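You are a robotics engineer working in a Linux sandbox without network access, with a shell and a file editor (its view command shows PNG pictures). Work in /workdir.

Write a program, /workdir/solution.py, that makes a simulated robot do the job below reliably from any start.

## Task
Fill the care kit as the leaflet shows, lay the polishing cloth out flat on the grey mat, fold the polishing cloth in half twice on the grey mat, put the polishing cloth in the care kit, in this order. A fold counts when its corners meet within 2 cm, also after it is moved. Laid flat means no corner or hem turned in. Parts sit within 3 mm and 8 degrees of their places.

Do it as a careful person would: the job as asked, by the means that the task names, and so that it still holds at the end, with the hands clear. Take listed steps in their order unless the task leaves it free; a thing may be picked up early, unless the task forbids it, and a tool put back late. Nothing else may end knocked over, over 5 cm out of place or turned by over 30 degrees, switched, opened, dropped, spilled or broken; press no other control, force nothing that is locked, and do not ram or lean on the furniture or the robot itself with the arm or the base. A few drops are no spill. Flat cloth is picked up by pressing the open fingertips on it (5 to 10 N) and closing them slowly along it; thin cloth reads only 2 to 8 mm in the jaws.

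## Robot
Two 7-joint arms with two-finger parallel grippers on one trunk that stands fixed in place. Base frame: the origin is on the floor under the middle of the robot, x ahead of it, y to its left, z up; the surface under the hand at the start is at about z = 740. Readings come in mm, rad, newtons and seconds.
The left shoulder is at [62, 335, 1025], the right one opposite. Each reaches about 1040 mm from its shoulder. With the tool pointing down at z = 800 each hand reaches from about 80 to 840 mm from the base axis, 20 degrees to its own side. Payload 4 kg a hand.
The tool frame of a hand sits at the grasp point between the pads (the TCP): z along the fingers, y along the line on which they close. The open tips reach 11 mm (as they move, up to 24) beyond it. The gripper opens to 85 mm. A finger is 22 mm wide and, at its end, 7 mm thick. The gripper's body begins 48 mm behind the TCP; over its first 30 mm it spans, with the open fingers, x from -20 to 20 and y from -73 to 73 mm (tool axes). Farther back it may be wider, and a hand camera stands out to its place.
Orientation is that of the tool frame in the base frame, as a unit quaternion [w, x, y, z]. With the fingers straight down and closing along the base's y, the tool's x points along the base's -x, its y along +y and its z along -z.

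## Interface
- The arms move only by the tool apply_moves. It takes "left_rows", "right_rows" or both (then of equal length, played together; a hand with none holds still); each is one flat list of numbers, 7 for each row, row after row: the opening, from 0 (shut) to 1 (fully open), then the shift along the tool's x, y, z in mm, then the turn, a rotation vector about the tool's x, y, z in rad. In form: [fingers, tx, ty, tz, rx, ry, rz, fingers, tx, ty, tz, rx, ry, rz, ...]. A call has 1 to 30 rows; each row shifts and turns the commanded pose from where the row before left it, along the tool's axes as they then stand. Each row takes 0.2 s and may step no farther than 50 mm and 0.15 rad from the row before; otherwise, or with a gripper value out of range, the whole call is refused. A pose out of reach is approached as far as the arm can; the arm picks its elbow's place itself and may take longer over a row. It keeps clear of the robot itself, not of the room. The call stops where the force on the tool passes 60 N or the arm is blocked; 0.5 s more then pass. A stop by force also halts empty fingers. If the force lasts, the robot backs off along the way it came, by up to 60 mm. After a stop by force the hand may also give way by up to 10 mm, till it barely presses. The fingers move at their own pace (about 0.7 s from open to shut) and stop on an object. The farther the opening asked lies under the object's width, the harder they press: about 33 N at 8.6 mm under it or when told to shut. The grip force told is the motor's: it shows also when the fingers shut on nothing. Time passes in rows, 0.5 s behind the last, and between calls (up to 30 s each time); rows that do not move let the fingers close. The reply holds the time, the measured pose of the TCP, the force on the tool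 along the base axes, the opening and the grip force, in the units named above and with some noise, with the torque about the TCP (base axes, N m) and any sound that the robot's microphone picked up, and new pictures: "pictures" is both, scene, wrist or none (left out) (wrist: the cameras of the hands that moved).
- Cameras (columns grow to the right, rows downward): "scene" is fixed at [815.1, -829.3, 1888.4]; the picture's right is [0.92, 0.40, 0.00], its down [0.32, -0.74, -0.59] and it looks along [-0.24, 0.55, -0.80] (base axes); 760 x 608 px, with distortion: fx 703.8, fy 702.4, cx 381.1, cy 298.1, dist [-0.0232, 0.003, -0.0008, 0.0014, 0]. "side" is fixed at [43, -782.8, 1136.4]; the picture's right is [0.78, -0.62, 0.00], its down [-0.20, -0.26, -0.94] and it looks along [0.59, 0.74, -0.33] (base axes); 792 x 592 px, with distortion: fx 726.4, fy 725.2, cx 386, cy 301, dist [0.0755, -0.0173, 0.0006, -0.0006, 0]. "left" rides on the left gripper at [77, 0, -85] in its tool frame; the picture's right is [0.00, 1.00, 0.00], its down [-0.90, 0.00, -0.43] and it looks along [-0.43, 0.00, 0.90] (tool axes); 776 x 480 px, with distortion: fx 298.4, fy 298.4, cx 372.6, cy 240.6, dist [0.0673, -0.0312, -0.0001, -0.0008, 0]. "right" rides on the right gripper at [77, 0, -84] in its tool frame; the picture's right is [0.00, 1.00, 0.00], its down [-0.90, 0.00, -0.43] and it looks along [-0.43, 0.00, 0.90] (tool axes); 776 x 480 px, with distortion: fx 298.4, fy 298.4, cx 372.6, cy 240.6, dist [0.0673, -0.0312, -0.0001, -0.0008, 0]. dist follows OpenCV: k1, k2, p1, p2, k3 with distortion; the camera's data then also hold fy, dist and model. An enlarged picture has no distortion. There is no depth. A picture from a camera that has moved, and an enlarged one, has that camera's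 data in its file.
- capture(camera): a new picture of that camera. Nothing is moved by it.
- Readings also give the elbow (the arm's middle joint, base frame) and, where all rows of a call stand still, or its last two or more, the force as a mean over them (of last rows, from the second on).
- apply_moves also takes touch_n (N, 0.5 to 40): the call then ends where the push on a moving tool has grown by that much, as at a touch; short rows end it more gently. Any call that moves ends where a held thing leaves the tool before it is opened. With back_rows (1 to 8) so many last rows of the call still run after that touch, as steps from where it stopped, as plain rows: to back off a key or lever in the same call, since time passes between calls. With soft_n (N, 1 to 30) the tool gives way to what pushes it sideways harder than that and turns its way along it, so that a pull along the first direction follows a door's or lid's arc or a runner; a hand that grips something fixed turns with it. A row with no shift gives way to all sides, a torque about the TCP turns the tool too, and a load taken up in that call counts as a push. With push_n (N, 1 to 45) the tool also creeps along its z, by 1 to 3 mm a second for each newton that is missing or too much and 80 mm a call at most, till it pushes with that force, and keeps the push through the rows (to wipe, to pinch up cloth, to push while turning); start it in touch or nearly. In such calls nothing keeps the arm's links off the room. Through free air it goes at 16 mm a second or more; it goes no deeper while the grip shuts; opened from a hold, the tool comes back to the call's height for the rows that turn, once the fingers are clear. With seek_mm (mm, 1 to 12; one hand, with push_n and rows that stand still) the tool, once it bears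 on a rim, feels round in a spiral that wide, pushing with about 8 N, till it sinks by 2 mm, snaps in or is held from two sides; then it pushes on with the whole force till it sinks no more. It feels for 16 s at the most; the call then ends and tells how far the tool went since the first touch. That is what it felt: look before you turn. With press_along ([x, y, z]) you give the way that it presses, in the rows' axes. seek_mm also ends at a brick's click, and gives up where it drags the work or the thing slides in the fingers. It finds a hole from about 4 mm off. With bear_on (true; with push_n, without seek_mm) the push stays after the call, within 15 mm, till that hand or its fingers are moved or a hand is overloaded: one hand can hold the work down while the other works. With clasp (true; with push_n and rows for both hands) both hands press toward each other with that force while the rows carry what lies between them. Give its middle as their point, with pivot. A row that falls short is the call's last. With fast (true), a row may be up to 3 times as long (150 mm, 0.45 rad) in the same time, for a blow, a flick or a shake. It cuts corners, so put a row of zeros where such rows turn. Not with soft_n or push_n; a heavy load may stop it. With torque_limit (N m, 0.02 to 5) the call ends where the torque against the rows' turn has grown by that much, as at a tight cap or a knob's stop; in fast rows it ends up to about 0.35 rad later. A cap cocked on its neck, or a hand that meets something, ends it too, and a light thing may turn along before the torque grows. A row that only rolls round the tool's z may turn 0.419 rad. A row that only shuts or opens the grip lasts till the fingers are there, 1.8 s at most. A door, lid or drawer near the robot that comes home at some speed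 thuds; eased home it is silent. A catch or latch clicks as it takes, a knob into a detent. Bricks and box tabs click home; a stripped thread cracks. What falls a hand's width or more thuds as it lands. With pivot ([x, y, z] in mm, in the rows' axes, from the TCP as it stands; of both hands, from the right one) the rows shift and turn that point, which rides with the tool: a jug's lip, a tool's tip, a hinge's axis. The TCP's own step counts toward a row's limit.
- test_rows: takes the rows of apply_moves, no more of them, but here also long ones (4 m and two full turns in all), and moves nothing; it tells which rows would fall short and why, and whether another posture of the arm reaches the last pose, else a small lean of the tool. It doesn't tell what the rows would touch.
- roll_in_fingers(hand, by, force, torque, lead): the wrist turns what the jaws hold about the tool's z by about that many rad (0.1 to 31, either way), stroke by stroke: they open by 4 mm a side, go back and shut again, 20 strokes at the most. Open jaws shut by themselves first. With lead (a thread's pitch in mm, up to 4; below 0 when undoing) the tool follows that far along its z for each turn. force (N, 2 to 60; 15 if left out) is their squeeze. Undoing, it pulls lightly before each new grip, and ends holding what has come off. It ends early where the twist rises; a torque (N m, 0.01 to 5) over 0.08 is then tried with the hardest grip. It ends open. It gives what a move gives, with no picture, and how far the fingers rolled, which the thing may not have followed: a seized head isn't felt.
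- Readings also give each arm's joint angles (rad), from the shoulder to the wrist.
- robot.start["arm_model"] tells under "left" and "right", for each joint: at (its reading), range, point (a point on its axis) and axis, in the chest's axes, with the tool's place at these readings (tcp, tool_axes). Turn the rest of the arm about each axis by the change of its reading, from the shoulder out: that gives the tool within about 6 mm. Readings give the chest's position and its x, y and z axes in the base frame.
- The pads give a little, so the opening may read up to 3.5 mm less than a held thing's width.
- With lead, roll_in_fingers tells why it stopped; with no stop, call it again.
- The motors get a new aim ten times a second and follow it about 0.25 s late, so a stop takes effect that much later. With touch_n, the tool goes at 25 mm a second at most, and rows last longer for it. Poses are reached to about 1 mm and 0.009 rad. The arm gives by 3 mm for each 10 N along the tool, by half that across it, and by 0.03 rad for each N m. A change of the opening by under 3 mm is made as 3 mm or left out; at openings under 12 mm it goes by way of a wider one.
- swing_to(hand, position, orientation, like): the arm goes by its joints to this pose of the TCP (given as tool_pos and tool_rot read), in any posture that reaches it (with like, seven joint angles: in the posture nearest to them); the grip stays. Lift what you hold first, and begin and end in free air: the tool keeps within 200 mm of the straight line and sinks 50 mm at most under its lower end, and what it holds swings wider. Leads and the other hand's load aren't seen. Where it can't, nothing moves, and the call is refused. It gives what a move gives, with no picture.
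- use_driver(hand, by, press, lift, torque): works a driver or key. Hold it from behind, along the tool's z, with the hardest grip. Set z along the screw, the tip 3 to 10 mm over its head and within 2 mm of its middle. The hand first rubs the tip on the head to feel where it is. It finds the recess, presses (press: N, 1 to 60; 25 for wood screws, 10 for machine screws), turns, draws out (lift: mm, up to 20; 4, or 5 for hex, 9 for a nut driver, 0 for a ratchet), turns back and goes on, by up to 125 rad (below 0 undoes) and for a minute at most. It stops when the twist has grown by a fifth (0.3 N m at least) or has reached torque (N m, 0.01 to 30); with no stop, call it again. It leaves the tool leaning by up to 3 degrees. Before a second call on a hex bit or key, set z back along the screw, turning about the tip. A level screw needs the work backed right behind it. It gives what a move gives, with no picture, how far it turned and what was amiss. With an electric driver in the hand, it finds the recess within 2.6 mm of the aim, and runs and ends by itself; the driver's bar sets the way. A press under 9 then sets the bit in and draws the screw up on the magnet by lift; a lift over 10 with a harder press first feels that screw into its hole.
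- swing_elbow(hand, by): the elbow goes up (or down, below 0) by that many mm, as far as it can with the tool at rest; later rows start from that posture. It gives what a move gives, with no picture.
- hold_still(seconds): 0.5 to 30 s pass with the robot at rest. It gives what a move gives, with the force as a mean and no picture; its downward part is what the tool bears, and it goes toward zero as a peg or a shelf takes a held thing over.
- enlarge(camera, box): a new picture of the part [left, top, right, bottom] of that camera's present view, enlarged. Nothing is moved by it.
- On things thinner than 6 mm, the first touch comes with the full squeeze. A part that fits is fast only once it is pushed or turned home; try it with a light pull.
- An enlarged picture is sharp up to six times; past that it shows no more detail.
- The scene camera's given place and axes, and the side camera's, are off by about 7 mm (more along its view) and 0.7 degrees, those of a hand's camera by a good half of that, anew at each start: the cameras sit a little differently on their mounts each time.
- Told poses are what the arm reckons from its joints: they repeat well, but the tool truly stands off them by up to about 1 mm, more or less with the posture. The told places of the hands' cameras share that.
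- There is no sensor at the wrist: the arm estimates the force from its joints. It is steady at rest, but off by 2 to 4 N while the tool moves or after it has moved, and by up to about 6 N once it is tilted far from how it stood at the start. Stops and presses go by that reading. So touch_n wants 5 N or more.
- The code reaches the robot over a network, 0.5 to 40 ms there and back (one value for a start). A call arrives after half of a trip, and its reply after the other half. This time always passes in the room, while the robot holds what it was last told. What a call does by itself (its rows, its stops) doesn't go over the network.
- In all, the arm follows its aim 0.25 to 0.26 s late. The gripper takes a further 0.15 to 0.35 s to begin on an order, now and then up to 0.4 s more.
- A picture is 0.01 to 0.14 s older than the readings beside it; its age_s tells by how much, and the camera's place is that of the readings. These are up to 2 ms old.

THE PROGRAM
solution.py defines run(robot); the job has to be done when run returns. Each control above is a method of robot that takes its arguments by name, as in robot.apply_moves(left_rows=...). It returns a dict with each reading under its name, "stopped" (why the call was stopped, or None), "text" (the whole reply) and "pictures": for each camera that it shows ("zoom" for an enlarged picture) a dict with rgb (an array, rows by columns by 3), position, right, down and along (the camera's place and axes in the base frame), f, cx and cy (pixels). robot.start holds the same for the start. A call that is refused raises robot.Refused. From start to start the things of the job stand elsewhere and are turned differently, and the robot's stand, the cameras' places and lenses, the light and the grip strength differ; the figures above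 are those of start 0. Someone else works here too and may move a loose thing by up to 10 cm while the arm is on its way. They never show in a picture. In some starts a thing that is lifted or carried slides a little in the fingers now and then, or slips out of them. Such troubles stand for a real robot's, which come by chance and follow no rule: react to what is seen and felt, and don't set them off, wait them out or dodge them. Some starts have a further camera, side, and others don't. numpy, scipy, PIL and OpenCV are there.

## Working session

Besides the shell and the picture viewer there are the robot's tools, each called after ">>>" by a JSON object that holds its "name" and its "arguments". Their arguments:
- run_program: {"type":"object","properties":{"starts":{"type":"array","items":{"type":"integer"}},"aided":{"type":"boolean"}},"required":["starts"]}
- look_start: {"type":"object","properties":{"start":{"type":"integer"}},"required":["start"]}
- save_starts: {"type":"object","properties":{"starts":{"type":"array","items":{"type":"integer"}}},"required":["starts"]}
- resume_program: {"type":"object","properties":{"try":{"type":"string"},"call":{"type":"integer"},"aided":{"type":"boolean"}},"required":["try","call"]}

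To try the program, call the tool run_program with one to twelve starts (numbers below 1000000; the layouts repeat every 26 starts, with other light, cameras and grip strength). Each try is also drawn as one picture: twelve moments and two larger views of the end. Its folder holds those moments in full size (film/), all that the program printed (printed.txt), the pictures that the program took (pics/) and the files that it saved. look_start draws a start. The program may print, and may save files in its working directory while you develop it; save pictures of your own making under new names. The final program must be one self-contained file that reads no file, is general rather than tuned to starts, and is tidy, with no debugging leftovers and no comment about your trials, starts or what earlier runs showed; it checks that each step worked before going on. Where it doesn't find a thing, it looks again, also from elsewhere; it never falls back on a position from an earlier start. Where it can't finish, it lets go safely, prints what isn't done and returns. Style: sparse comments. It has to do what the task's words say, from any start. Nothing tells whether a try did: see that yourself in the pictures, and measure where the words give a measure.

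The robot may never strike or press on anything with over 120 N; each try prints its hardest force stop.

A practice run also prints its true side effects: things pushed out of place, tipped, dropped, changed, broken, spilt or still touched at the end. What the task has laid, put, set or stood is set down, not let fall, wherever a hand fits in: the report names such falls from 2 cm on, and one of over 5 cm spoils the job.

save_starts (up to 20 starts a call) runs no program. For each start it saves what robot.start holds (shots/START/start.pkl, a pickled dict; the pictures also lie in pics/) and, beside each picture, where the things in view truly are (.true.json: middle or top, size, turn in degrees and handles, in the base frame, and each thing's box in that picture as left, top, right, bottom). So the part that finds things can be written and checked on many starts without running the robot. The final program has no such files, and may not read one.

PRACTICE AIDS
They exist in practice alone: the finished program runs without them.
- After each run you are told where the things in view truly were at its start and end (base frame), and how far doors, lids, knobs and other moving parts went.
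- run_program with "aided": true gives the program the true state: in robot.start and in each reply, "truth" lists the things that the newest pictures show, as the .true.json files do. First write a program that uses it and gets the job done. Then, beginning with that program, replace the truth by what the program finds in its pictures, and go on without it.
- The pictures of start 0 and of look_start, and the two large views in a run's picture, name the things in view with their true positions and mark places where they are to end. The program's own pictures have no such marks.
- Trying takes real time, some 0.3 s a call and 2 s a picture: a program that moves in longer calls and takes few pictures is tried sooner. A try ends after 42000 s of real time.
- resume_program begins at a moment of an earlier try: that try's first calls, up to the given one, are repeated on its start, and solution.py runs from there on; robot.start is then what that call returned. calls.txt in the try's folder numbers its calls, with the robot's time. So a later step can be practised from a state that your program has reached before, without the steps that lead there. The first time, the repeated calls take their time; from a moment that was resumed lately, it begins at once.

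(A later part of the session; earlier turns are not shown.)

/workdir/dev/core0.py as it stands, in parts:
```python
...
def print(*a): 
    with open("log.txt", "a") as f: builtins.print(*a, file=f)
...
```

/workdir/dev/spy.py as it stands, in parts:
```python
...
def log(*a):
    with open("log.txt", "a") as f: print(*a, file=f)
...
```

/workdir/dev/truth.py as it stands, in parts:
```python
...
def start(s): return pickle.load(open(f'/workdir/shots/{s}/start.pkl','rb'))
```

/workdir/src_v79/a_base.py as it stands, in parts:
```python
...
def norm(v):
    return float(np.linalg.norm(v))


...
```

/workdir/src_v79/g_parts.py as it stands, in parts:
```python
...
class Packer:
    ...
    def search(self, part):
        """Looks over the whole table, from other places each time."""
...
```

>>> {"name": "run_program", "arguments": {"starts": [520,521,522,524,527,528,534,539], "aided": true}}

```text
start 520: the program ran to its end; ended at 54 s after 15 calls; force stops 0; side effects: ck cloth is still touched; picture: runs/081_start520/film.png
truly, at the start (base frame, mm): link tube middle [605.0, 358.0, 769.0], turned -48.0 degrees; cleaner bottle middle [671.0, 206.0, 776.0], turned 177.0 degrees; polish tin middle [589.0, 259.0, 754.0], turned 154.0 degrees; black loupe middle [766.0, 289.0, 757.0], turned -10.0 degrees; polishing cloth middle [627.0, -71.0, 748.0], its own corners [[506.0, -50.0, 741.0], [457.0, -130.0, 749.0], [724.0, -157.0, 741.0], [728.0, 84.0, 742.0]], 44% lying open; grey mat top [615.0, -60.0, 740.0], turned -90.0 degrees; care kit top [557.0, -382.0, 745.0], turned -90.0 degrees; care kit middle [595.0, -382.0, 753.0], turned -90.0 degrees
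truly, at the end (base frame, mm): link tube middle [605.0, 358.0, 769.0], turned -48.0 degrees; cleaner bottle middle [671.0, 206.0, 776.0], turned 177.0 degrees; polish tin middle [589.0, 259.0, 754.0], turned 154.0 degrees; black loupe middle [766.0, 289.0, 757.0], turned -10.0 degrees; polishing cloth middle [317.0, 112.0, 911.0], its own corners [[396.0, 121.0, 834.0], [278.0, 247.0, 769.0], [381.0, 105.0, 840.0], [349.0, 40.0, 1038.0]], 21% lying open; grey mat top [615.0, -60.0, 740.0], turned -90.0 degrees; care kit top [557.0, -382.0, 745.0], turned -90.0 degrees

start 521: the program ran to its end; ended at 173 s after 54 calls; force stops 0; side effects: none; picture: runs/081_start521/film.png
truly, at the start (base frame, mm): link tube middle [662.0, 289.0, 769.0], turned 45.0 degrees; cleaner bottle middle [741.0, 307.0, 776.0], turned 0.0 degrees; polish tin middle [769.0, 427.0, 754.0], turned 79.0 degrees; black loupe middle [667.0, 229.0, 757.0], turned 131.0 degrees; polishing cloth middle [711.0, -27.0, 748.0], its own corners [[600.0, 24.0, 741.0], [531.0, -37.0, 748.0], [783.0, -134.0, 741.0], [853.0, 94.0, 741.0]], 44% lying open; grey mat top [715.0, -10.0, 740.0], turned -90.0 degrees; care kit top [657.0, -332.0, 745.0], turned -90.0 degrees; care kit middle [695.0, -332.0, 753.0], turned -90.0 degrees
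truly, at the end (base frame, mm): link tube middle [662.0, 289.0, 769.0], turned 45.0 degrees; cleaner bottle middle [741.0, 307.0, 776.0], turned 0.0 degrees; polish tin middle [769.0, 427.0, 754.0], turned 79.0 degrees; black loupe middle [667.0, 229.0, 757.0], turned 131.0 degrees; polishing cloth middle [650.0, -344.0, 749.0], its own corners [[704.0, -239.0, 760.0], [682.0, -254.0, 755.0], [676.0, -260.0, 746.0], [659.0, -251.0, 751.0]], 27% lying open; grey mat top [715.0, -10.0, 740.0], turned -90.0 degrees; care kit top [657.0, -332.0, 745.0], turned -90.0 degrees; care kit middle [695.0, -332.0, 753.0], turned -90.0 degrees; steel clamp nut middle [578.0, -694.0, 755.0], turned -90.0 degrees; tool rest middle [645.0, -716.0, 765.0], turned -90.0 degrees; clamp board middle [612.0, -716.0, 753.0], turned -90.0 degrees; brass bearing cap middle [718.0, -720.0, 752.0], turned -90.0 degrees; steel clamp nut middle [578.0, -738.0, 755.0], turned -90.0 degrees; brass bearing cap middle [718.0, -776.0, 752.0], turned -90.0 degrees; headstock middle [790.0, -748.0, 769.0], turned -90.0 degrees

start 522: the program ran to its end; ended at 153 s after 50 calls; force stops 0; side effects: none; picture: runs/081_start522/film.png
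truly, at the start (base frame, mm): link tube middle [605.0, 343.0, 769.0], turned -121.0 degrees; cleaner bottle middle [522.0, 251.0, 776.0], turned -161.0 degrees; polish tin middle [660.0, 263.0, 754.0], turned 72.0 degrees; black loupe middle [743.0, 316.0, 757.0], turned -96.0 degrees; polishing cloth middle [665.0, 26.0, 748.0], its own corners [[545.0, 4.0, 741.0], [524.0, -84.0, 748.0], [785.0, -22.0, 741.0], [710.0, 206.0, 742.0]], 44% lying open; grey mat top [665.0, -10.0, 740.0], turned -90.0 degrees; care kit top [607.0, -332.0, 745.0], turned -90.0 degrees; care kit middle [645.0, -332.0, 753.0], turned -90.0 degrees
truly, at the end (base frame, mm): link tube middle [605.0, 343.0, 769.0], turned -121.0 degrees; cleaner bottle middle [522.0, 251.0, 776.0], turned -161.0 degrees; polish tin middle [660.0, 263.0, 754.0], turned 72.0 degrees; black loupe middle [743.0, 316.0, 757.0], turned -96.0 degrees; polishing cloth middle [595.0, -344.0, 749.0], its own corners [[645.0, -242.0, 755.0], [613.0, -262.0, 757.0], [606.0, -244.0, 746.0], [602.0, -246.0, 750.0]], 28% lying open; grey mat top [665.0, -10.0, 740.0], turned -90.0 degrees; care kit top [607.0, -332.0, 745.0], turned -90.0 degrees; care kit middle [645.0, -332.0, 753.0], turned -90.0 degrees; steel clamp nut middle [528.0, -694.0, 755.0], turned -90.0 degrees; tool rest middle [595.0, -716.0, 765.0], turned -90.0 degrees; clamp board middle [562.0, -716.0, 753.0], turned -90.0 degrees; brass bearing cap middle [668.0, -720.0, 752.0], turned -90.0 degrees; steel clamp nut middle [528.0, -738.0, 755.0], turned -90.0 degrees; brass bearing cap middle [668.0, -776.0, 752.0], turned -90.0 degrees; headstock middle [740.0, -748.0, 769.0], turned -90.0 degrees

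start 524: the program ran to its end; ended at 163 s after 52 calls; force stops 0; side effects: none; picture: runs/081_start524/film.png
truly, at the start (base frame, mm): link tube middle [554.0, 398.0, 769.0], turned 162.0 degrees; cleaner bottle middle [542.0, 258.0, 776.0], turned -160.0 degrees; polish tin middle [718.0, 300.0, 754.0], turned -124.0 degrees; black loupe middle [609.0, 278.0, 757.0], turned -77.0 degrees; polishing cloth middle [602.0, 53.0, 748.0], its own corners [[488.0, 96.0, 741.0], [424.0, 30.0, 749.0], [683.0, -49.0, 741.0], [736.0, 184.0, 742.0]], 45% lying open; grey mat top [615.0, 40.0, 740.0], turned -90.0 degrees; care kit top [557.0, -282.0, 745.0], turned -90.0 degrees; care kit middle [595.0, -282.0, 753.0], turned -90.0 degrees; care kit leaflet middle [915.0, -130.0, 873.0], turned -79.0 degrees
truly, at the end (base frame, mm): link tube middle [554.0, 398.0, 769.0], turned 162.0 degrees; cleaner bottle middle [542.0, 258.0, 776.0], turned -160.0 degrees; polish tin middle [718.0, 300.0, 754.0], turned -124.0 degrees; black loupe middle [609.0, 278.0, 757.0], turned -77.0 degrees; polishing cloth middle [549.0, -297.0, 748.0], its own corners [[583.0, -208.0, 752.0], [578.0, -210.0, 753.0], [590.0, -198.0, 746.0], [584.0, -199.0, 750.0]], 27% lying open; grey mat top [615.0, 40.0, 740.0], turned -90.0 degrees; care kit top [557.0, -282.0, 745.0], turned -90.0 degrees; care kit middle [595.0, -282.0, 753.0], turned -90.0 degrees; steel clamp nut middle [478.0, -644.0, 755.0], turned -90.0 degrees; tool rest middle [545.0, -666.0, 765.0], turned -90.0 degrees; clamp board middle [512.0, -666.0, 753.0], turned -90.0 degrees; brass bearing cap middle [618.0, -670.0, 752.0], turned -90.0 degrees; steel clamp nut middle [478.0,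 -688.0, 755.0], turned -90.0 degrees; brass bearing cap middle [618.0, -726.0, 752.0], turned -90.0 degrees; headstock middle [690.0, -698.0, 769.0], turned -90.0 degrees

start 527: the program ran to its end; ended at 161 s after 52 calls; force stops 0; side effects: none; picture: runs/081_start527/film.png
truly, at the start (base frame, mm): link tube middle [719.0, 203.0, 769.0], turned 174.0 degrees; cleaner bottle middle [400.0, 178.0, 776.0], turned 180.0 degrees; polish tin middle [541.0, 337.0, 754.0], turned -51.0 degrees; black loupe middle [557.0, 218.0, 757.0], turned 67.0 degrees; polishing cloth middle [546.0, -59.0, 748.0], its own corners [[426.0, -30.0, 741.0], [374.0, -103.0, 742.0], [635.0, -151.0, 741.0], [660.0, 88.0, 742.0]], 44% lying open; grey mat top [565.0, -60.0, 740.0], turned -90.0 degrees; care kit top [507.0, -382.0, 745.0], turned -90.0 degrees; care kit middle [545.0, -382.0, 753.0], turned -90.0 degrees; care kit leaflet middle [848.0, -254.0, 873.0], turned -87.0 degrees
truly, at the end (base frame, mm): link tube middle [719.0, 203.0, 769.0], turned 174.0 degrees; cleaner bottle middle [400.0, 178.0, 776.0], turned 180.0 degrees; polish tin middle [541.0, 337.0, 754.0], turned -51.0 degrees; black loupe middle [557.0, 218.0, 757.0], turned 67.0 degrees; polishing cloth middle [511.0, -390.0, 749.0], its own corners [[552.0, -300.0, 752.0], [535.0, -307.0, 756.0], [549.0, -286.0, 746.0], [545.0, -288.0, 749.0]], 27% lying open; grey mat top [565.0, -60.0, 740.0], turned -90.0 degrees; care kit top [507.0, -382.0, 745.0], turned -90.0 degrees; care kit middle [545.0, -382.0, 753.0], turned -90.0 degrees; steel clamp nut middle [428.0, -744.0, 755.0], turned -90.0 degrees; tool rest middle [495.0, -766.0, 765.0], turned -90.0 degrees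; clamp board middle [462.0, -766.0, 753.0], turned -90.0 degrees; brass bearing cap middle [568.0, -770.0, 752.0], turned -90.0 degrees; steel clamp nut middle [428.0, -788.0, 755.0], turned -90.0 degrees; brass bearing cap middle [568.0, -826.0, 752.0], turned -90.0 degrees; headstock middle [640.0, -798.0, 769.0], turned -90.0 degrees; care kit leaflet middle [848.0, -254.0, 873.0], turned -87.0 degrees

start 528: the program ran to its end; ended at 170 s after 51 calls; force stops 0; side effects: none; picture: runs/081_start528/film.png
truly, at the start (base frame, mm): link tube middle [545.0, 432.0, 769.0], turned 167.0 degrees; cleaner bottle middle [523.0, 307.0, 776.0], turned 12.0 degrees; polish tin middle [677.0, 376.0, 754.0], turned -81.0 degrees; black loupe middle [703.0, 288.0, 757.0], turned 141.0 degrees; polishing cloth middle [634.0, 41.0, 747.0], its own corners [[513.0, 56.0, 741.0], [465.0, -18.0, 743.0], [734.0, -42.0, 741.0], [734.0, 198.0, 742.0]], 44% lying open; grey mat top [665.0, 40.0, 740.0], turned -90.0 degrees; care kit top [607.0, -282.0, 745.0], turned -90.0 degrees; care kit middle [645.0, -282.0, 753.0], turned -90.0 degrees
truly, at the end (base frame, mm): link tube middle [545.0, 432.0, 769.0], turned 167.0 degrees; cleaner bottle middle [523.0, 307.0, 776.0], turned 12.0 degrees; polish tin middle [677.0, 376.0, 754.0], turned -81.0 degrees; black loupe middle [703.0, 288.0, 757.0], turned 141.0 degrees; polishing cloth middle [607.0, -289.0, 749.0], its own corners [[653.0, -197.0, 751.0], [649.0, -201.0, 752.0], [638.0, -186.0, 746.0], [634.0, -188.0, 750.0]], 27% lying open; grey mat top [665.0, 40.0, 740.0], turned -90.0 degrees; care kit top [607.0, -282.0, 745.0], turned -90.0 degrees; care kit middle [645.0, -282.0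, 753.0], turned -90.0 degrees; steel clamp nut middle [528.0, -644.0, 755.0], turned -90.0 degrees; tool rest middle [595.0, -666.0, 765.0], turned -90.0 degrees; clamp board middle [562.0, -666.0, 753.0], turned -90.0 degrees; brass bearing cap middle [668.0, -670.0, 752.0], turned -90.0 degrees; steel clamp nut middle [528.0, -688.0, 755.0], turned -90.0 degrees; brass bearing cap middle [668.0, -726.0, 752.0], turned -90.0 degrees; headstock middle [740.0, -698.0, 769.0], turned -90.0 degrees

start 534: the program ran to its end; ended at 169 s after 51 calls; force stops 0; side effects: none; picture: runs/081_start534/film.png
truly, at the start (base frame, mm): link tube middle [388.0, 343.0, 769.0], turned 60.0 degrees; cleaner bottle middle [617.0, 380.0, 776.0], turned 22.0 degrees; polish tin middle [444.0, 495.0, 754.0], turned 142.0 degrees; black loupe middle [621.0, 303.0, 757.0], turned -77.0 degrees; polishing cloth middle [592.0, 107.0, 748.0], its own corners [[471.0, 107.0, 741.0], [433.0, 33.0, 742.0], [697.0, 27.0, 742.0], [673.0, 272.0, 743.0]], 44% lying open; grey mat top [565.0, 90.0, 740.0], turned -90.0 degrees; care kit top [507.0, -232.0, 745.0], turned -90.0 degrees; care kit middle [545.0, -232.0, 753.0], turned -90.0 degrees
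truly, at the end (base frame, mm): link tube middle [388.0, 343.0, 769.0], turned 60.0 degrees; cleaner bottle middle [617.0, 380.0, 776.0], turned 22.0 degrees; polish tin middle [444.0, 495.0, 754.0], turned 142.0 degrees; black loupe middle [621.0, 303.0, 757.0], turned -77.0 degrees; polishing cloth middle [501.0, -242.0, 749.0], its own corners [[540.0, -146.0, 752.0], [530.0, -154.0, 756.0], [526.0, -144.0, 746.0], [522.0, -144.0, 748.0]], 26% lying open; grey mat top [565.0, 90.0, 740.0], turned -90.0 degrees; care kit top [507.0, -232.0, 745.0], turned -90.0 degrees; care kit middle [545.0, -232.0, 753.0], turned -90.0 degrees; steel clamp nut middle [428.0, -594.0, 755.0], turned -90.0 degrees; tool rest middle [495.0, -616.0, 765.0], turned -90.0 degrees; clamp board middle [462.0, -616.0, 753.0], turned -90.0 degrees; brass bearing cap middle [568.0, -620.0, 752.0], turned -90.0 degrees; steel clamp nut middle [428.0, -638.0, 755.0], turned -90.0 degrees; brass bearing cap middle [568.0, -676.0, 752.0], turned -90.0 degrees; headstock middle [640.0, -648.0, 769.0], turned -90.0 degrees

start 539: the program ran to its end; ended at 117 s after 36 calls; force stops 0; side effects: ck cloth is still touched; picture: runs/081_start539/film.png
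truly, at the start (base frame, mm): link tube middle [679.0, 487.0, 769.0], turned -84.0 degrees; cleaner bottle middle [479.0, 480.0, 776.0], turned 174.0 degrees; polish tin middle [703.0, 408.0, 754.0], turned 132.0 degrees; black loupe middle [498.0, 306.0, 757.0], turned 138.0 degrees; polishing cloth middle [687.0, 155.0, 747.0], its own corners [[565.0, 168.0, 741.0], [521.0, 91.0, 744.0], [788.0, 74.0, 741.0], [782.0, 315.0, 742.0]], 44% lying open; grey mat top [665.0, 90.0, 740.0], turned -90.0 degrees; care kit top [607.0, -232.0, 745.0], turned -90.0 degrees
truly, at the end (base frame, mm): link tube middle [679.0, 487.0, 769.0], turned -84.0 degrees; cleaner bottle middle [479.0, 480.0, 776.0], turned 174.0 degrees; polish tin middle [703.0, 408.0, 754.0], turned 132.0 degrees; black loupe middle [498.0, 306.0, 757.0], turned 138.0 degrees; polishing cloth middle [650.0, 165.0, 750.0], its own corners [[537.0, 281.0, 743.0], [529.0, 284.0, 742.0], [807.0, 171.0, 751.0], [808.0, 173.0, 754.0]], 46% lying open; grey mat top [665.0, 90.0, 740.0], turned -90.0 degrees; care kit top [607.0, -232.0, 745.0], turned -90.0 degrees; care kit leaflet middle [953.0, 16.0, 873.0], turned -93.0 degrees; care kit middle [645.0, -232.0, 753.0], turned -90.0 degrees
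```

```bash
cd /workdir; cat > dev/rl.py <<'E'
# prints a run's log from fold 1 on, with the corners relative to the bottom one
import sys, re, glob, numpy as np
for d in sorted(sum((glob.glob(f'/workdir/runs/{a}*') for a in sys.argv[1:]), [])):
    print('==', d[-12:]); on = False
    for l in open(d + '/log.txt'):
        on = on or l.rstrip().endswith(('fold_once', 'fold_twice', 'stow')) or 'MISHAP' in l
        if not on: continue
        m = re.search(r'\[\[[-\d., \[\]]*\]\]', l)
        if m and len(eval(m[0])) == 4:
            C = np.array(eval(m[0]), float)[:, :2]; mx = max(np.linalg.norm(a - b) for a in C for b in C)
            r = ''.join(f'({a:3.0f},{b:3.0f})' for a, b in ((C - C[2])[[3, 0, 1]] if mx < 150 else [C[0] - C[1], C[3] - C[2]]))
            l = l[:m.start()] + f'{C[2].astype(int).tolist()} {r} max={mx:.0f}'
        print(re.sub(r'tips=\[.*?\]', '', l.rstrip())[:170])
E
python dev/rl.py 081; tail -n +2 runs/081_start520/log.txt | cut -c1-220
```

```text
== 081_start520
   MISHAP Slipped('the right hand lost its hold')
   MISHAP
TROUBLE Enough()
[15] t=53.6 trouble | l p=[341.9, 37.5, 1086.0] F=[0.7, 0.1, 0.4] w=2.0 gf=32.1 | r p=[342.2, -158.4, 1085.6] F=[1.0, -1.3, 0.1] w=0.0 gf=22.7
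== 081_start521
[21] t=71.0 fold_once
    <22> left hand out of reach, approached as far as the arm can: row 9 (row 9: the arm would meet the other arm; short by 25.0 mm and 0.0 rad)
    <23> left hand out of reach, approached as far as the arm can: row 1 (row 1: the arm would meet the other arm; short by 41.0 mm and 0.0 rad)
   pinch 42 l=2.0/38 r=2.7/6
    lean 32 l=2.0/38 r=2.7/6 [857, -139] ( -7,262)( -7,258) max=401
  [30] see A=0.485 L=[299, 148, 299, 150]  T [854, 46] ( -8,  5)( -5, 16) max=309
   reached 2 True
[30] t=113.5 fold_twice
   pinch 58 l=2.7/38 r=2.0/38
    bare 0.00 l=2.7/38 r=2.0/38 [854, 45] (  2,  2)( -6, 20) max=264
    tail [691. 112.   3.] l=2.7/38 r=2.0/38 [715, 99] ( -1,  3)(-12, 17) max=158
    ironed l=85.3/0 r=85.3/0 [716, 101] (-12, 18)(  7, 15)( 10,  3) max=27
  [40] see A=0.245 L=[146, 147, 140, 140]  T [715, 101] (-12, 18)( 11, 16)( 12,  4) max=28
   reached 3 True
[40] t=145.1 stow
   pinch 54 l=85.3/0 r=3.1/4
    shut l=85.3/0 r=3.1/4 [715, 102] (-12, 17)( 13, 15)( 12,  4) max=27
    tow l=85.3/0 r=3.1/4 [671, 27] (-19, 10)( 17, 22)(  9,  8) max=38
    tow l=85.3/0 r=3.1/4 [663, -62] (-21,  5)( 12, 25)(  7,  9) max=39
    tow l=85.3/0 r=3.1/4 [665, -148] (-21,  4)(  6, 24)(  5, 10) max=34
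    tow l=85.3/0 r=3.1/3 [678, -230] (-18,  6)( 19, -2)(  3,  1) max=38
    tow l=85.3/0 r=3.1/4 [676, -260] (-17,  9)( 28, 22)(  6,  5) max=47
    free l=85.3/0 r=23.5/0 [676, -260] (-17,  9)( 28, 21)(  6,  6) max=47
  [54] see A=0.263 L=[168, 146, 133, 147]  T [676, -260] (-17,  9)( 28, 21)(  6,  6) max=47
   reached 4 False
TROUBLE Enough()
[54] t=172.7 trouble | l p=[607.2, 418.9, 999.8] F=[0.5, 2.3, -0.2] w=85.3 gf=0.2 | r p=[617.0, -402.3, 960.3] F=[1.0, -1.2, 0.1] w=85.3 gf=0.1
== 081_start522
[19] t=69.8 fold_once
   pinch 42 l=1.9/43 r=1.9/43
    lean 24 l=1.9/43 r=1.9/43 [802, -140] (  4,261)(  1,258) max=402
    <22> left hand out of reach, approached as far as the arm can: row 4 (row 4: the arm would meet the other arm; short by 14.0 mm and 0.0 rad)
  [26] see A=0.484 L=[301, 149, 304, 141]  T [804, 51] ( -3,  4)( -6,  2) max=306
   reached 2 True
[26] t=90.8 fold_twice
   pinch 58 l=2.4/42 r=3.5/5
    bare 0.00 l=2.4/43 r=3.5/4 [804, 51] (  0,  2)( -9,  5) max=263
    tail [697.  92.  -1.] l=2.4/43 r=1.6/43 [723, 91] ( -1,  2)(-10,  4) max=168
    ironed l=85.6/1 r=85.3/0 [727, 94] ( -3,  7)( 25,-12)( -2, -7) max=34
  [36] see A=0.261 L=[165, 147, 146, 142]  T [727, 94] ( -4,  7)( 28,-12)( -4, -7) max=37
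   reached 3 False
[36] t=122.5 stow
   pinch 54 l=85.3/0 r=3.5/5
    shut l=85.3/0 r=3.5/5 [727, 94] ( -4,  7)( 29,-13)( -7, -9) max=39
    tow l=85.3/0 r=3.5/5 [656, 26] ( -4,  2)( 34, -1)(  1,-13) max=38
    tow l=85.3/0 r=3.5/4 [625, -63] ( -5,  0)( 33,  7)(  4,-13) max=39
    tow l=85.3/0 r=3.5/5 [606, -152] ( -4, -1)( 37, 15)(  9,-11) max=44
    tow l=85.3/0 r=3.5/5 [609, -227] ( -3, -2)( 41,  4)( 10,-17) max=44
    tow l=85.3/0 r=3.5/5 [606, -244] ( -4, -2)( 39,  2)(  7,-18) max=43
    free l=85.3/0 r=23.5/0 [606, -244] ( -4, -2)( 39,  2)(  7,-18) max=43
  [50] see A=0.269 L=[166, 144, 138, 150]  T [606, -244] ( -4, -2)( 39,  2)(  7,-18) max=43
   reached 4 False
TROUBLE Enough()
[50] t=152.7 trouble | l p=[554.4, 419.0, 1000.3] F=[0.0, -0.7, 0.6] w=85.3 gf=0.2 | r p=[567.8, -403.1, 960.4] F=[-0.5, 0.6, 0.6] w=85.3 gf=0.1
== 081_start524
[21] t=72.7 fold_once
   pinch 42 l=3.7/4 r=2.4/5
    lean 20 l=3.7/4 r=2.4/5 [756, -84] (-11,262)(-11,260) max=401
  [27] see A=0.489 L=[300, 148, 301, 145]  T [751, 103] (  0,  2)( -1, -1) max=302
   reached 2 True
[27] t=96.3 fold_twice
   pinch 58 l=4.1/3 r=1.7/27
    bare 0.00 l=4.1/3 r=1.7/27 [751, 103] (  0,  1)( -5,  8) max=259
    tail [653. 157.   1.] l=2.7/27 r=1.4/27 [679, 152] (  0,  1)( -7,  7) max=157
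    ironed l=85.3/0 r=85.3/1 [679, 159] ( -5,  9)(-17,  8)(-21,  7) max=22
  [38] see A=0.240 L=[142, 149, 150, 140]  T [679, 160] ( -7,  9)(-16,  7)(-21,  7) max=22
   reached 3 True
[38] t=134.9 stow
   pinch 54 l=85.3/0 r=2.7/27
    shut l=85.3/0 r=2.7/27 [678, 161] ( -6,  9)(-15,  7)(-19,  7) max=20
    tow l=85.3/0 r=2.7/26 [626, 86] ( -9,  5)(-12, -3)(-17, -6) max=18
    tow l=85.3/0 r=2.7/27 [603, -2] ( -9,  3)(-12, -6)(-16, -9) max=18
    tow l=85.3/0 r=2.7/27 [585, -84] ( -9,  1)( -9, -7)(-13,-11) max=17
    tow l=85.3/0 r=2.7/27 [586, -173] ( -5,  0)( -4, -5)( -8, -7) max=11
    tow l=85.3/0 r=2.7/26 [590, -198] ( -6, -1)( -7,-10)(-12,-13) max=18
    free l=85.3/0 r=23.5/0 [590, -198] ( -6, -1)( -7,-10)(-12,-12) max=17
  [52] see A=0.258 L=[150, 145, 151, 145]  T [590, -198] ( -6, -1)( -7,-10)(-12,-12) max=17
   reached 4 True
DONE 163.2 [590, -198] ( -6, -1)( -7,-10)(-12,-12) max=17
== 081_start527
[22] t=75.8 fold_once
   pinch 42 l=2.7/4 r=2.4/3
    lean 10 l=2.7/4 r=2.4/3 [706, -192] (  0,262)( -1,259) max=401
  [28] see A=0.487 L=[299, 146, 301, 146]  T [702, 33] (  1,  1)( -2, -4) max=302
   reached 2 True
[28] t=100.3 fold_twice
   pinch 58 l=4.8/3 r=4.4/3
    bare 0.00 l=4.8/3 r=4.4/2 [702, 33] ( -1, -1)( -6,  1) max=259
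    tail [601.  63.   0.] l=3.2/21 r=2.4/21 [626, 66] ( -1, -2)( -7,  1) max=153
    ironed l=85.2/1 r=85.2/1 [626, 68] ( -5,  3)( -1, -9)(-20, -7) max=21
  [38] see A=0.258 L=[141, 148, 161, 144]  T [626, 68] ( -5,  3)( -3, -9)(-21, -6) max=22
   reached 3 True
[38] t=131.4 stow
   pinch 54 l=84.8/0 r=2.7/20
    shut l=84.8/0 r=2.7/20 [626, 68] ( -5,  4)( -4, -9)(-22, -7) max=23
    tow l=84.8/0 r=2.7/21 [571, -1] ( -6,  1)(  0,-10)(-16,-16) max=23
    tow l=84.8/0 r=2.7/21 [550, -86] ( -6, -1)(  3,-11)(-12,-20) max=23
    tow l=84.8/0 r=2.7/21 [536, -169] ( -5, -2)(  4,-11)(-11,-20) max=23
    tow l=84.8/0 r=2.7/21 [539, -271] ( -4, -2)(  6, -3)( -9, -7) max=16
    tow l=84.8/0 r=2.7/21 [549, -287] ( -5, -2)(  2,-13)(-15,-21) max=26
    free l=84.8/0 r=24.0/0 [549, -286] ( -4, -2)(  3,-14)(-14,-21) max=25
  [52] see A=0.259 L=[146, 141, 149, 148]  T [549, -286] ( -4, -2)(  3,-14)(-14,-21) max=25
   reached 4 False
TROUBLE Enough()
[52] t=161.3 trouble | l p=[456.0, 369.4, 1000.1] F=[1.6, -0.6, -0.3] w=84.8 gf=0.0 | r p=[465.6, -453.9, 959.8] F=[0.9, -0.3, 0.4] w=84.8 gf=0.1
== 081_start528
[20] t=66.3 fold_once
   pinch 42 l=2.4/6 r=2.1/44
    lean 28 l=2.4/6 r=2.1/44 [804, -90] ( -3,260)( -3,258) max=400
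  [26] see A=0.485 L=[297, 150, 303, 146]  T [803, 103] (  2,  1)( -2, -3) max=301
   reached 2 True
[26] t=101.5 fold_twice
   pinch 58 l=3.3/7 r=3.6/10
    bare 0.00 l=3.3/7 r=3.6/10 [803, 103] (  0,  1)( -5,  3) max=256
    tail [688. 157.   1.] l=3.3/8 r=3.6/9 [712, 156] ( -1,  2)( -6,  2) max=155
    ironed l=85.2/1 r=85.2/0 [711, 160] ( -6,  3)(  6, -5)(  4, -7) max=14
  [37] see A=0.251 L=[147, 150, 151, 136]  T [711, 160] ( -6,  3)(  6, -5)(  2, -7) max=14
   reached 3 True
[37] t=141.7 stow
   pinch 54 l=85.2/0 r=3.3/6
    shut l=85.2/0 r=3.3/6 [710, 160] ( -6,  3)(  6, -8)(  2,-11) max=16
    tow l=85.2/0 r=3.3/5 [657, 90] ( -6,  0)( 10, -8)(  8,-13) max=19
    tow l=85.2/0 r=3.3/5 [636, 2] ( -6, -2)( 12, -6)( 11,-11) max=19
    tow l=85.2/0 r=3.3/5 [628, -85] ( -6, -2)( 12, -4)( 11, -9) max=18
    tow l=85.2/0 r=3.3/6 [635, -173] ( -3,  0)( 17, -2)( 13, -7) max=20
    tow l=85.2/0 r=3.3/6 [638, -186] ( -4, -3)( 15,-11)( 11,-16) max=21
    free l=85.2/0 r=24.0/0 [638, -186] ( -4, -2)( 15,-11)( 11,-15) max=21
  [51] see A=0.263 L=[141, 147, 145, 147]  T [638, -186] ( -4, -2)( 15,-11)( 11,-15) max=21
   reached 4 True
DONE 170.3 [638, -186] ( -4, -2)( 15,-11)( 11,-15) max=21
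== 081_start534
[20] t=75.2 fold_once
   pinch 42 l=2.0/22 r=2.0/22
    lean 16 l=2.0/22 r=2.0/22 [701, -42] ( -3,261)( -4,260) max=403
  [26] see A=0.478 L=[298, 146, 301, 142]  T [701, 179] ( -1,  4)( -2,  0) max=301
   reached 2 True
[26] t=97.4 fold_twice
   pinch 58 l=3.2/22 r=7.2/8
    bare 0.00 l=3.2/22 r=7.2/8 [701, 179] (  0,  3)( -7,  8) max=258
    tail [601. 206.   4.] l=3.2/21 r=7.2/7 [628, 206] ( -1,  3)( -8,  7) max=155
    ironed l=85.5/0 r=85.2/0 [628, 208] ( -5,  9)(  6,  5)(  3, -2) max=14
  [37] see A=0.242 L=[139, 147, 147, 146]  T [628, 209] ( -5,  9)(  7,  4)(  1, -2) max=13
   reached 3 True
[37] t=139.3 stow
   pinch 54 l=85.2/0 r=2.9/22
    shut l=85.2/0 r=2.9/22 [628, 209] ( -6,  9)(  8,  3)(  1, -3) max=15
    tow l=85.2/0 r=2.9/22 [568, 130] ( -7,  5)(  9,  3)(  3, -5) max=16
    tow l=85.2/0 r=2.9/22 [545, 42] ( -8,  3)(  9,  3)(  4, -6) max=17
    tow l=85.2/0 r=2.9/22 [526, -46] ( -8,  2)( 10,  5)(  6, -2) max=18
    tow l=85.2/0 r=2.9/22 [528, -125] ( -5,  0)( 14, -1)(  4,-10) max=19
    tow l=85.2/0 r=2.9/22 [526, -144] ( -5,  0)( 14, -2)(  3,-10) max=19
    free l=85.2/0 r=24.1/0 [526, -144] ( -4,  0)( 14, -2)(  4,-10) max=18
  [51] see A=0.252 L=[147, 146, 135, 151]  T [526, -144] ( -4,  0)( 14, -2)(  4,-10) max=18
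   reached 4 True
DONE 168.8 [526, -144] ( -4,  0)( 14, -2)(  4,-10) max=18
== 081_start539
[26] t=93.5 fold_once
   pinch 42 l=2.9/4 r=2.0/8
    lean 42 l=2.9/4 r=2.0/8 [818, -38] ( 27,256)( 22,250) max=396
    <30> left hand out of reach, approached as far as the arm can: row 12 (row 12: the arm would meet the other arm; short by 7.0 mm and 0.017 rad)
    <31> left hand out of reach, approached as far as the arm can: row 1 (row 1: the arm would meet the other arm; short by 13.0 mm and 0.052 rad)
    <32> left hand out of reach, approached as far as the arm can: row 1 (row 1: the arm would meet the other arm; short by 11.0 mm and 0.035 rad)
    <33> left hand out of reach, approached as far as the arm can: row 1 (row 1: the arm would meet the other arm; short by 12.0 mm and 0.035 rad)
    <34> left hand out of reach, approached as far as the arm can: row 1 (row 1: the arm would meet the other arm; short by 12.0 mm and 0.035 rad)
    <35> left hand out of reach, approached as far as the arm can: row 1 (row 1: the arm would meet the other arm; short by 12.0 mm and 0.035 rad)
    <36> left hand out of reach, approached as far as the arm can: row 1 (row 1: the arm would meet the other arm; short by 12.0 mm and 0.035 rad)
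   MISHAP Blocked('a pose is out of reach')
   MISHAP
TROUBLE Enough()
[36] t=117.4 trouble | l p=[501.1, 159.9, 803.4] F=[1.8, 0.9, 0.5] w=2.0 gf=31.9 | r p=[744.8, 49.3, 785.5] F=[-3.5, -1.6, 1.6] w=2.0 gf=7.7
{}
  [6] see A=0.425 L=[344, 57, 299, 146] tips=[84, 120, 83, 87, 97] T [[506, -50], [457, -130], [724, -157], [728, 84]] open=0.44 top=772 max=345
[6] t=32.6 flatten
[6] t=32.6 stroke
  [8] see A=0.488 L=[344, 58, 288, 167] tips=[81, 118, 86, 89, 99] T [[506, -52], [464, -124], [734, -178], [725, 104]] open=0.52 top=770 max=347
    slant 0 {'left': 62.11821485096051, 'right': 86.39904513626813} l=85.2/0 r=85.2/0 [[506, -52, 741], [464, -124, 749], [734, -178, 741], [725, 104, 742]]
[8] t=40.0 spread
   pinch 38 l=2.0/31 r=7.2/5
    hung l=2.0/32 r=7.2/5 [[326, 74, 813], [337, -193, 798], [356, -153, 1040], [349, 32, 1038]]
    <15> stopped in row 3 (right hand): the held thing left the tool; the commanded pose is now the measured one
   MISHAP Slipped('the right hand lost its hold')
   MISHAP
TROUBLE Enough()
[15] t=53.6 trouble | l p=[341.9, 37.5, 1086.0] F=[0.7, 0.1, 0.4] w=2.0 gf=32.1 | r p=[342.2, -158.4, 1085.6] F=[1.0, -1.3, 0.1] w=0.0 gf=22.7
```

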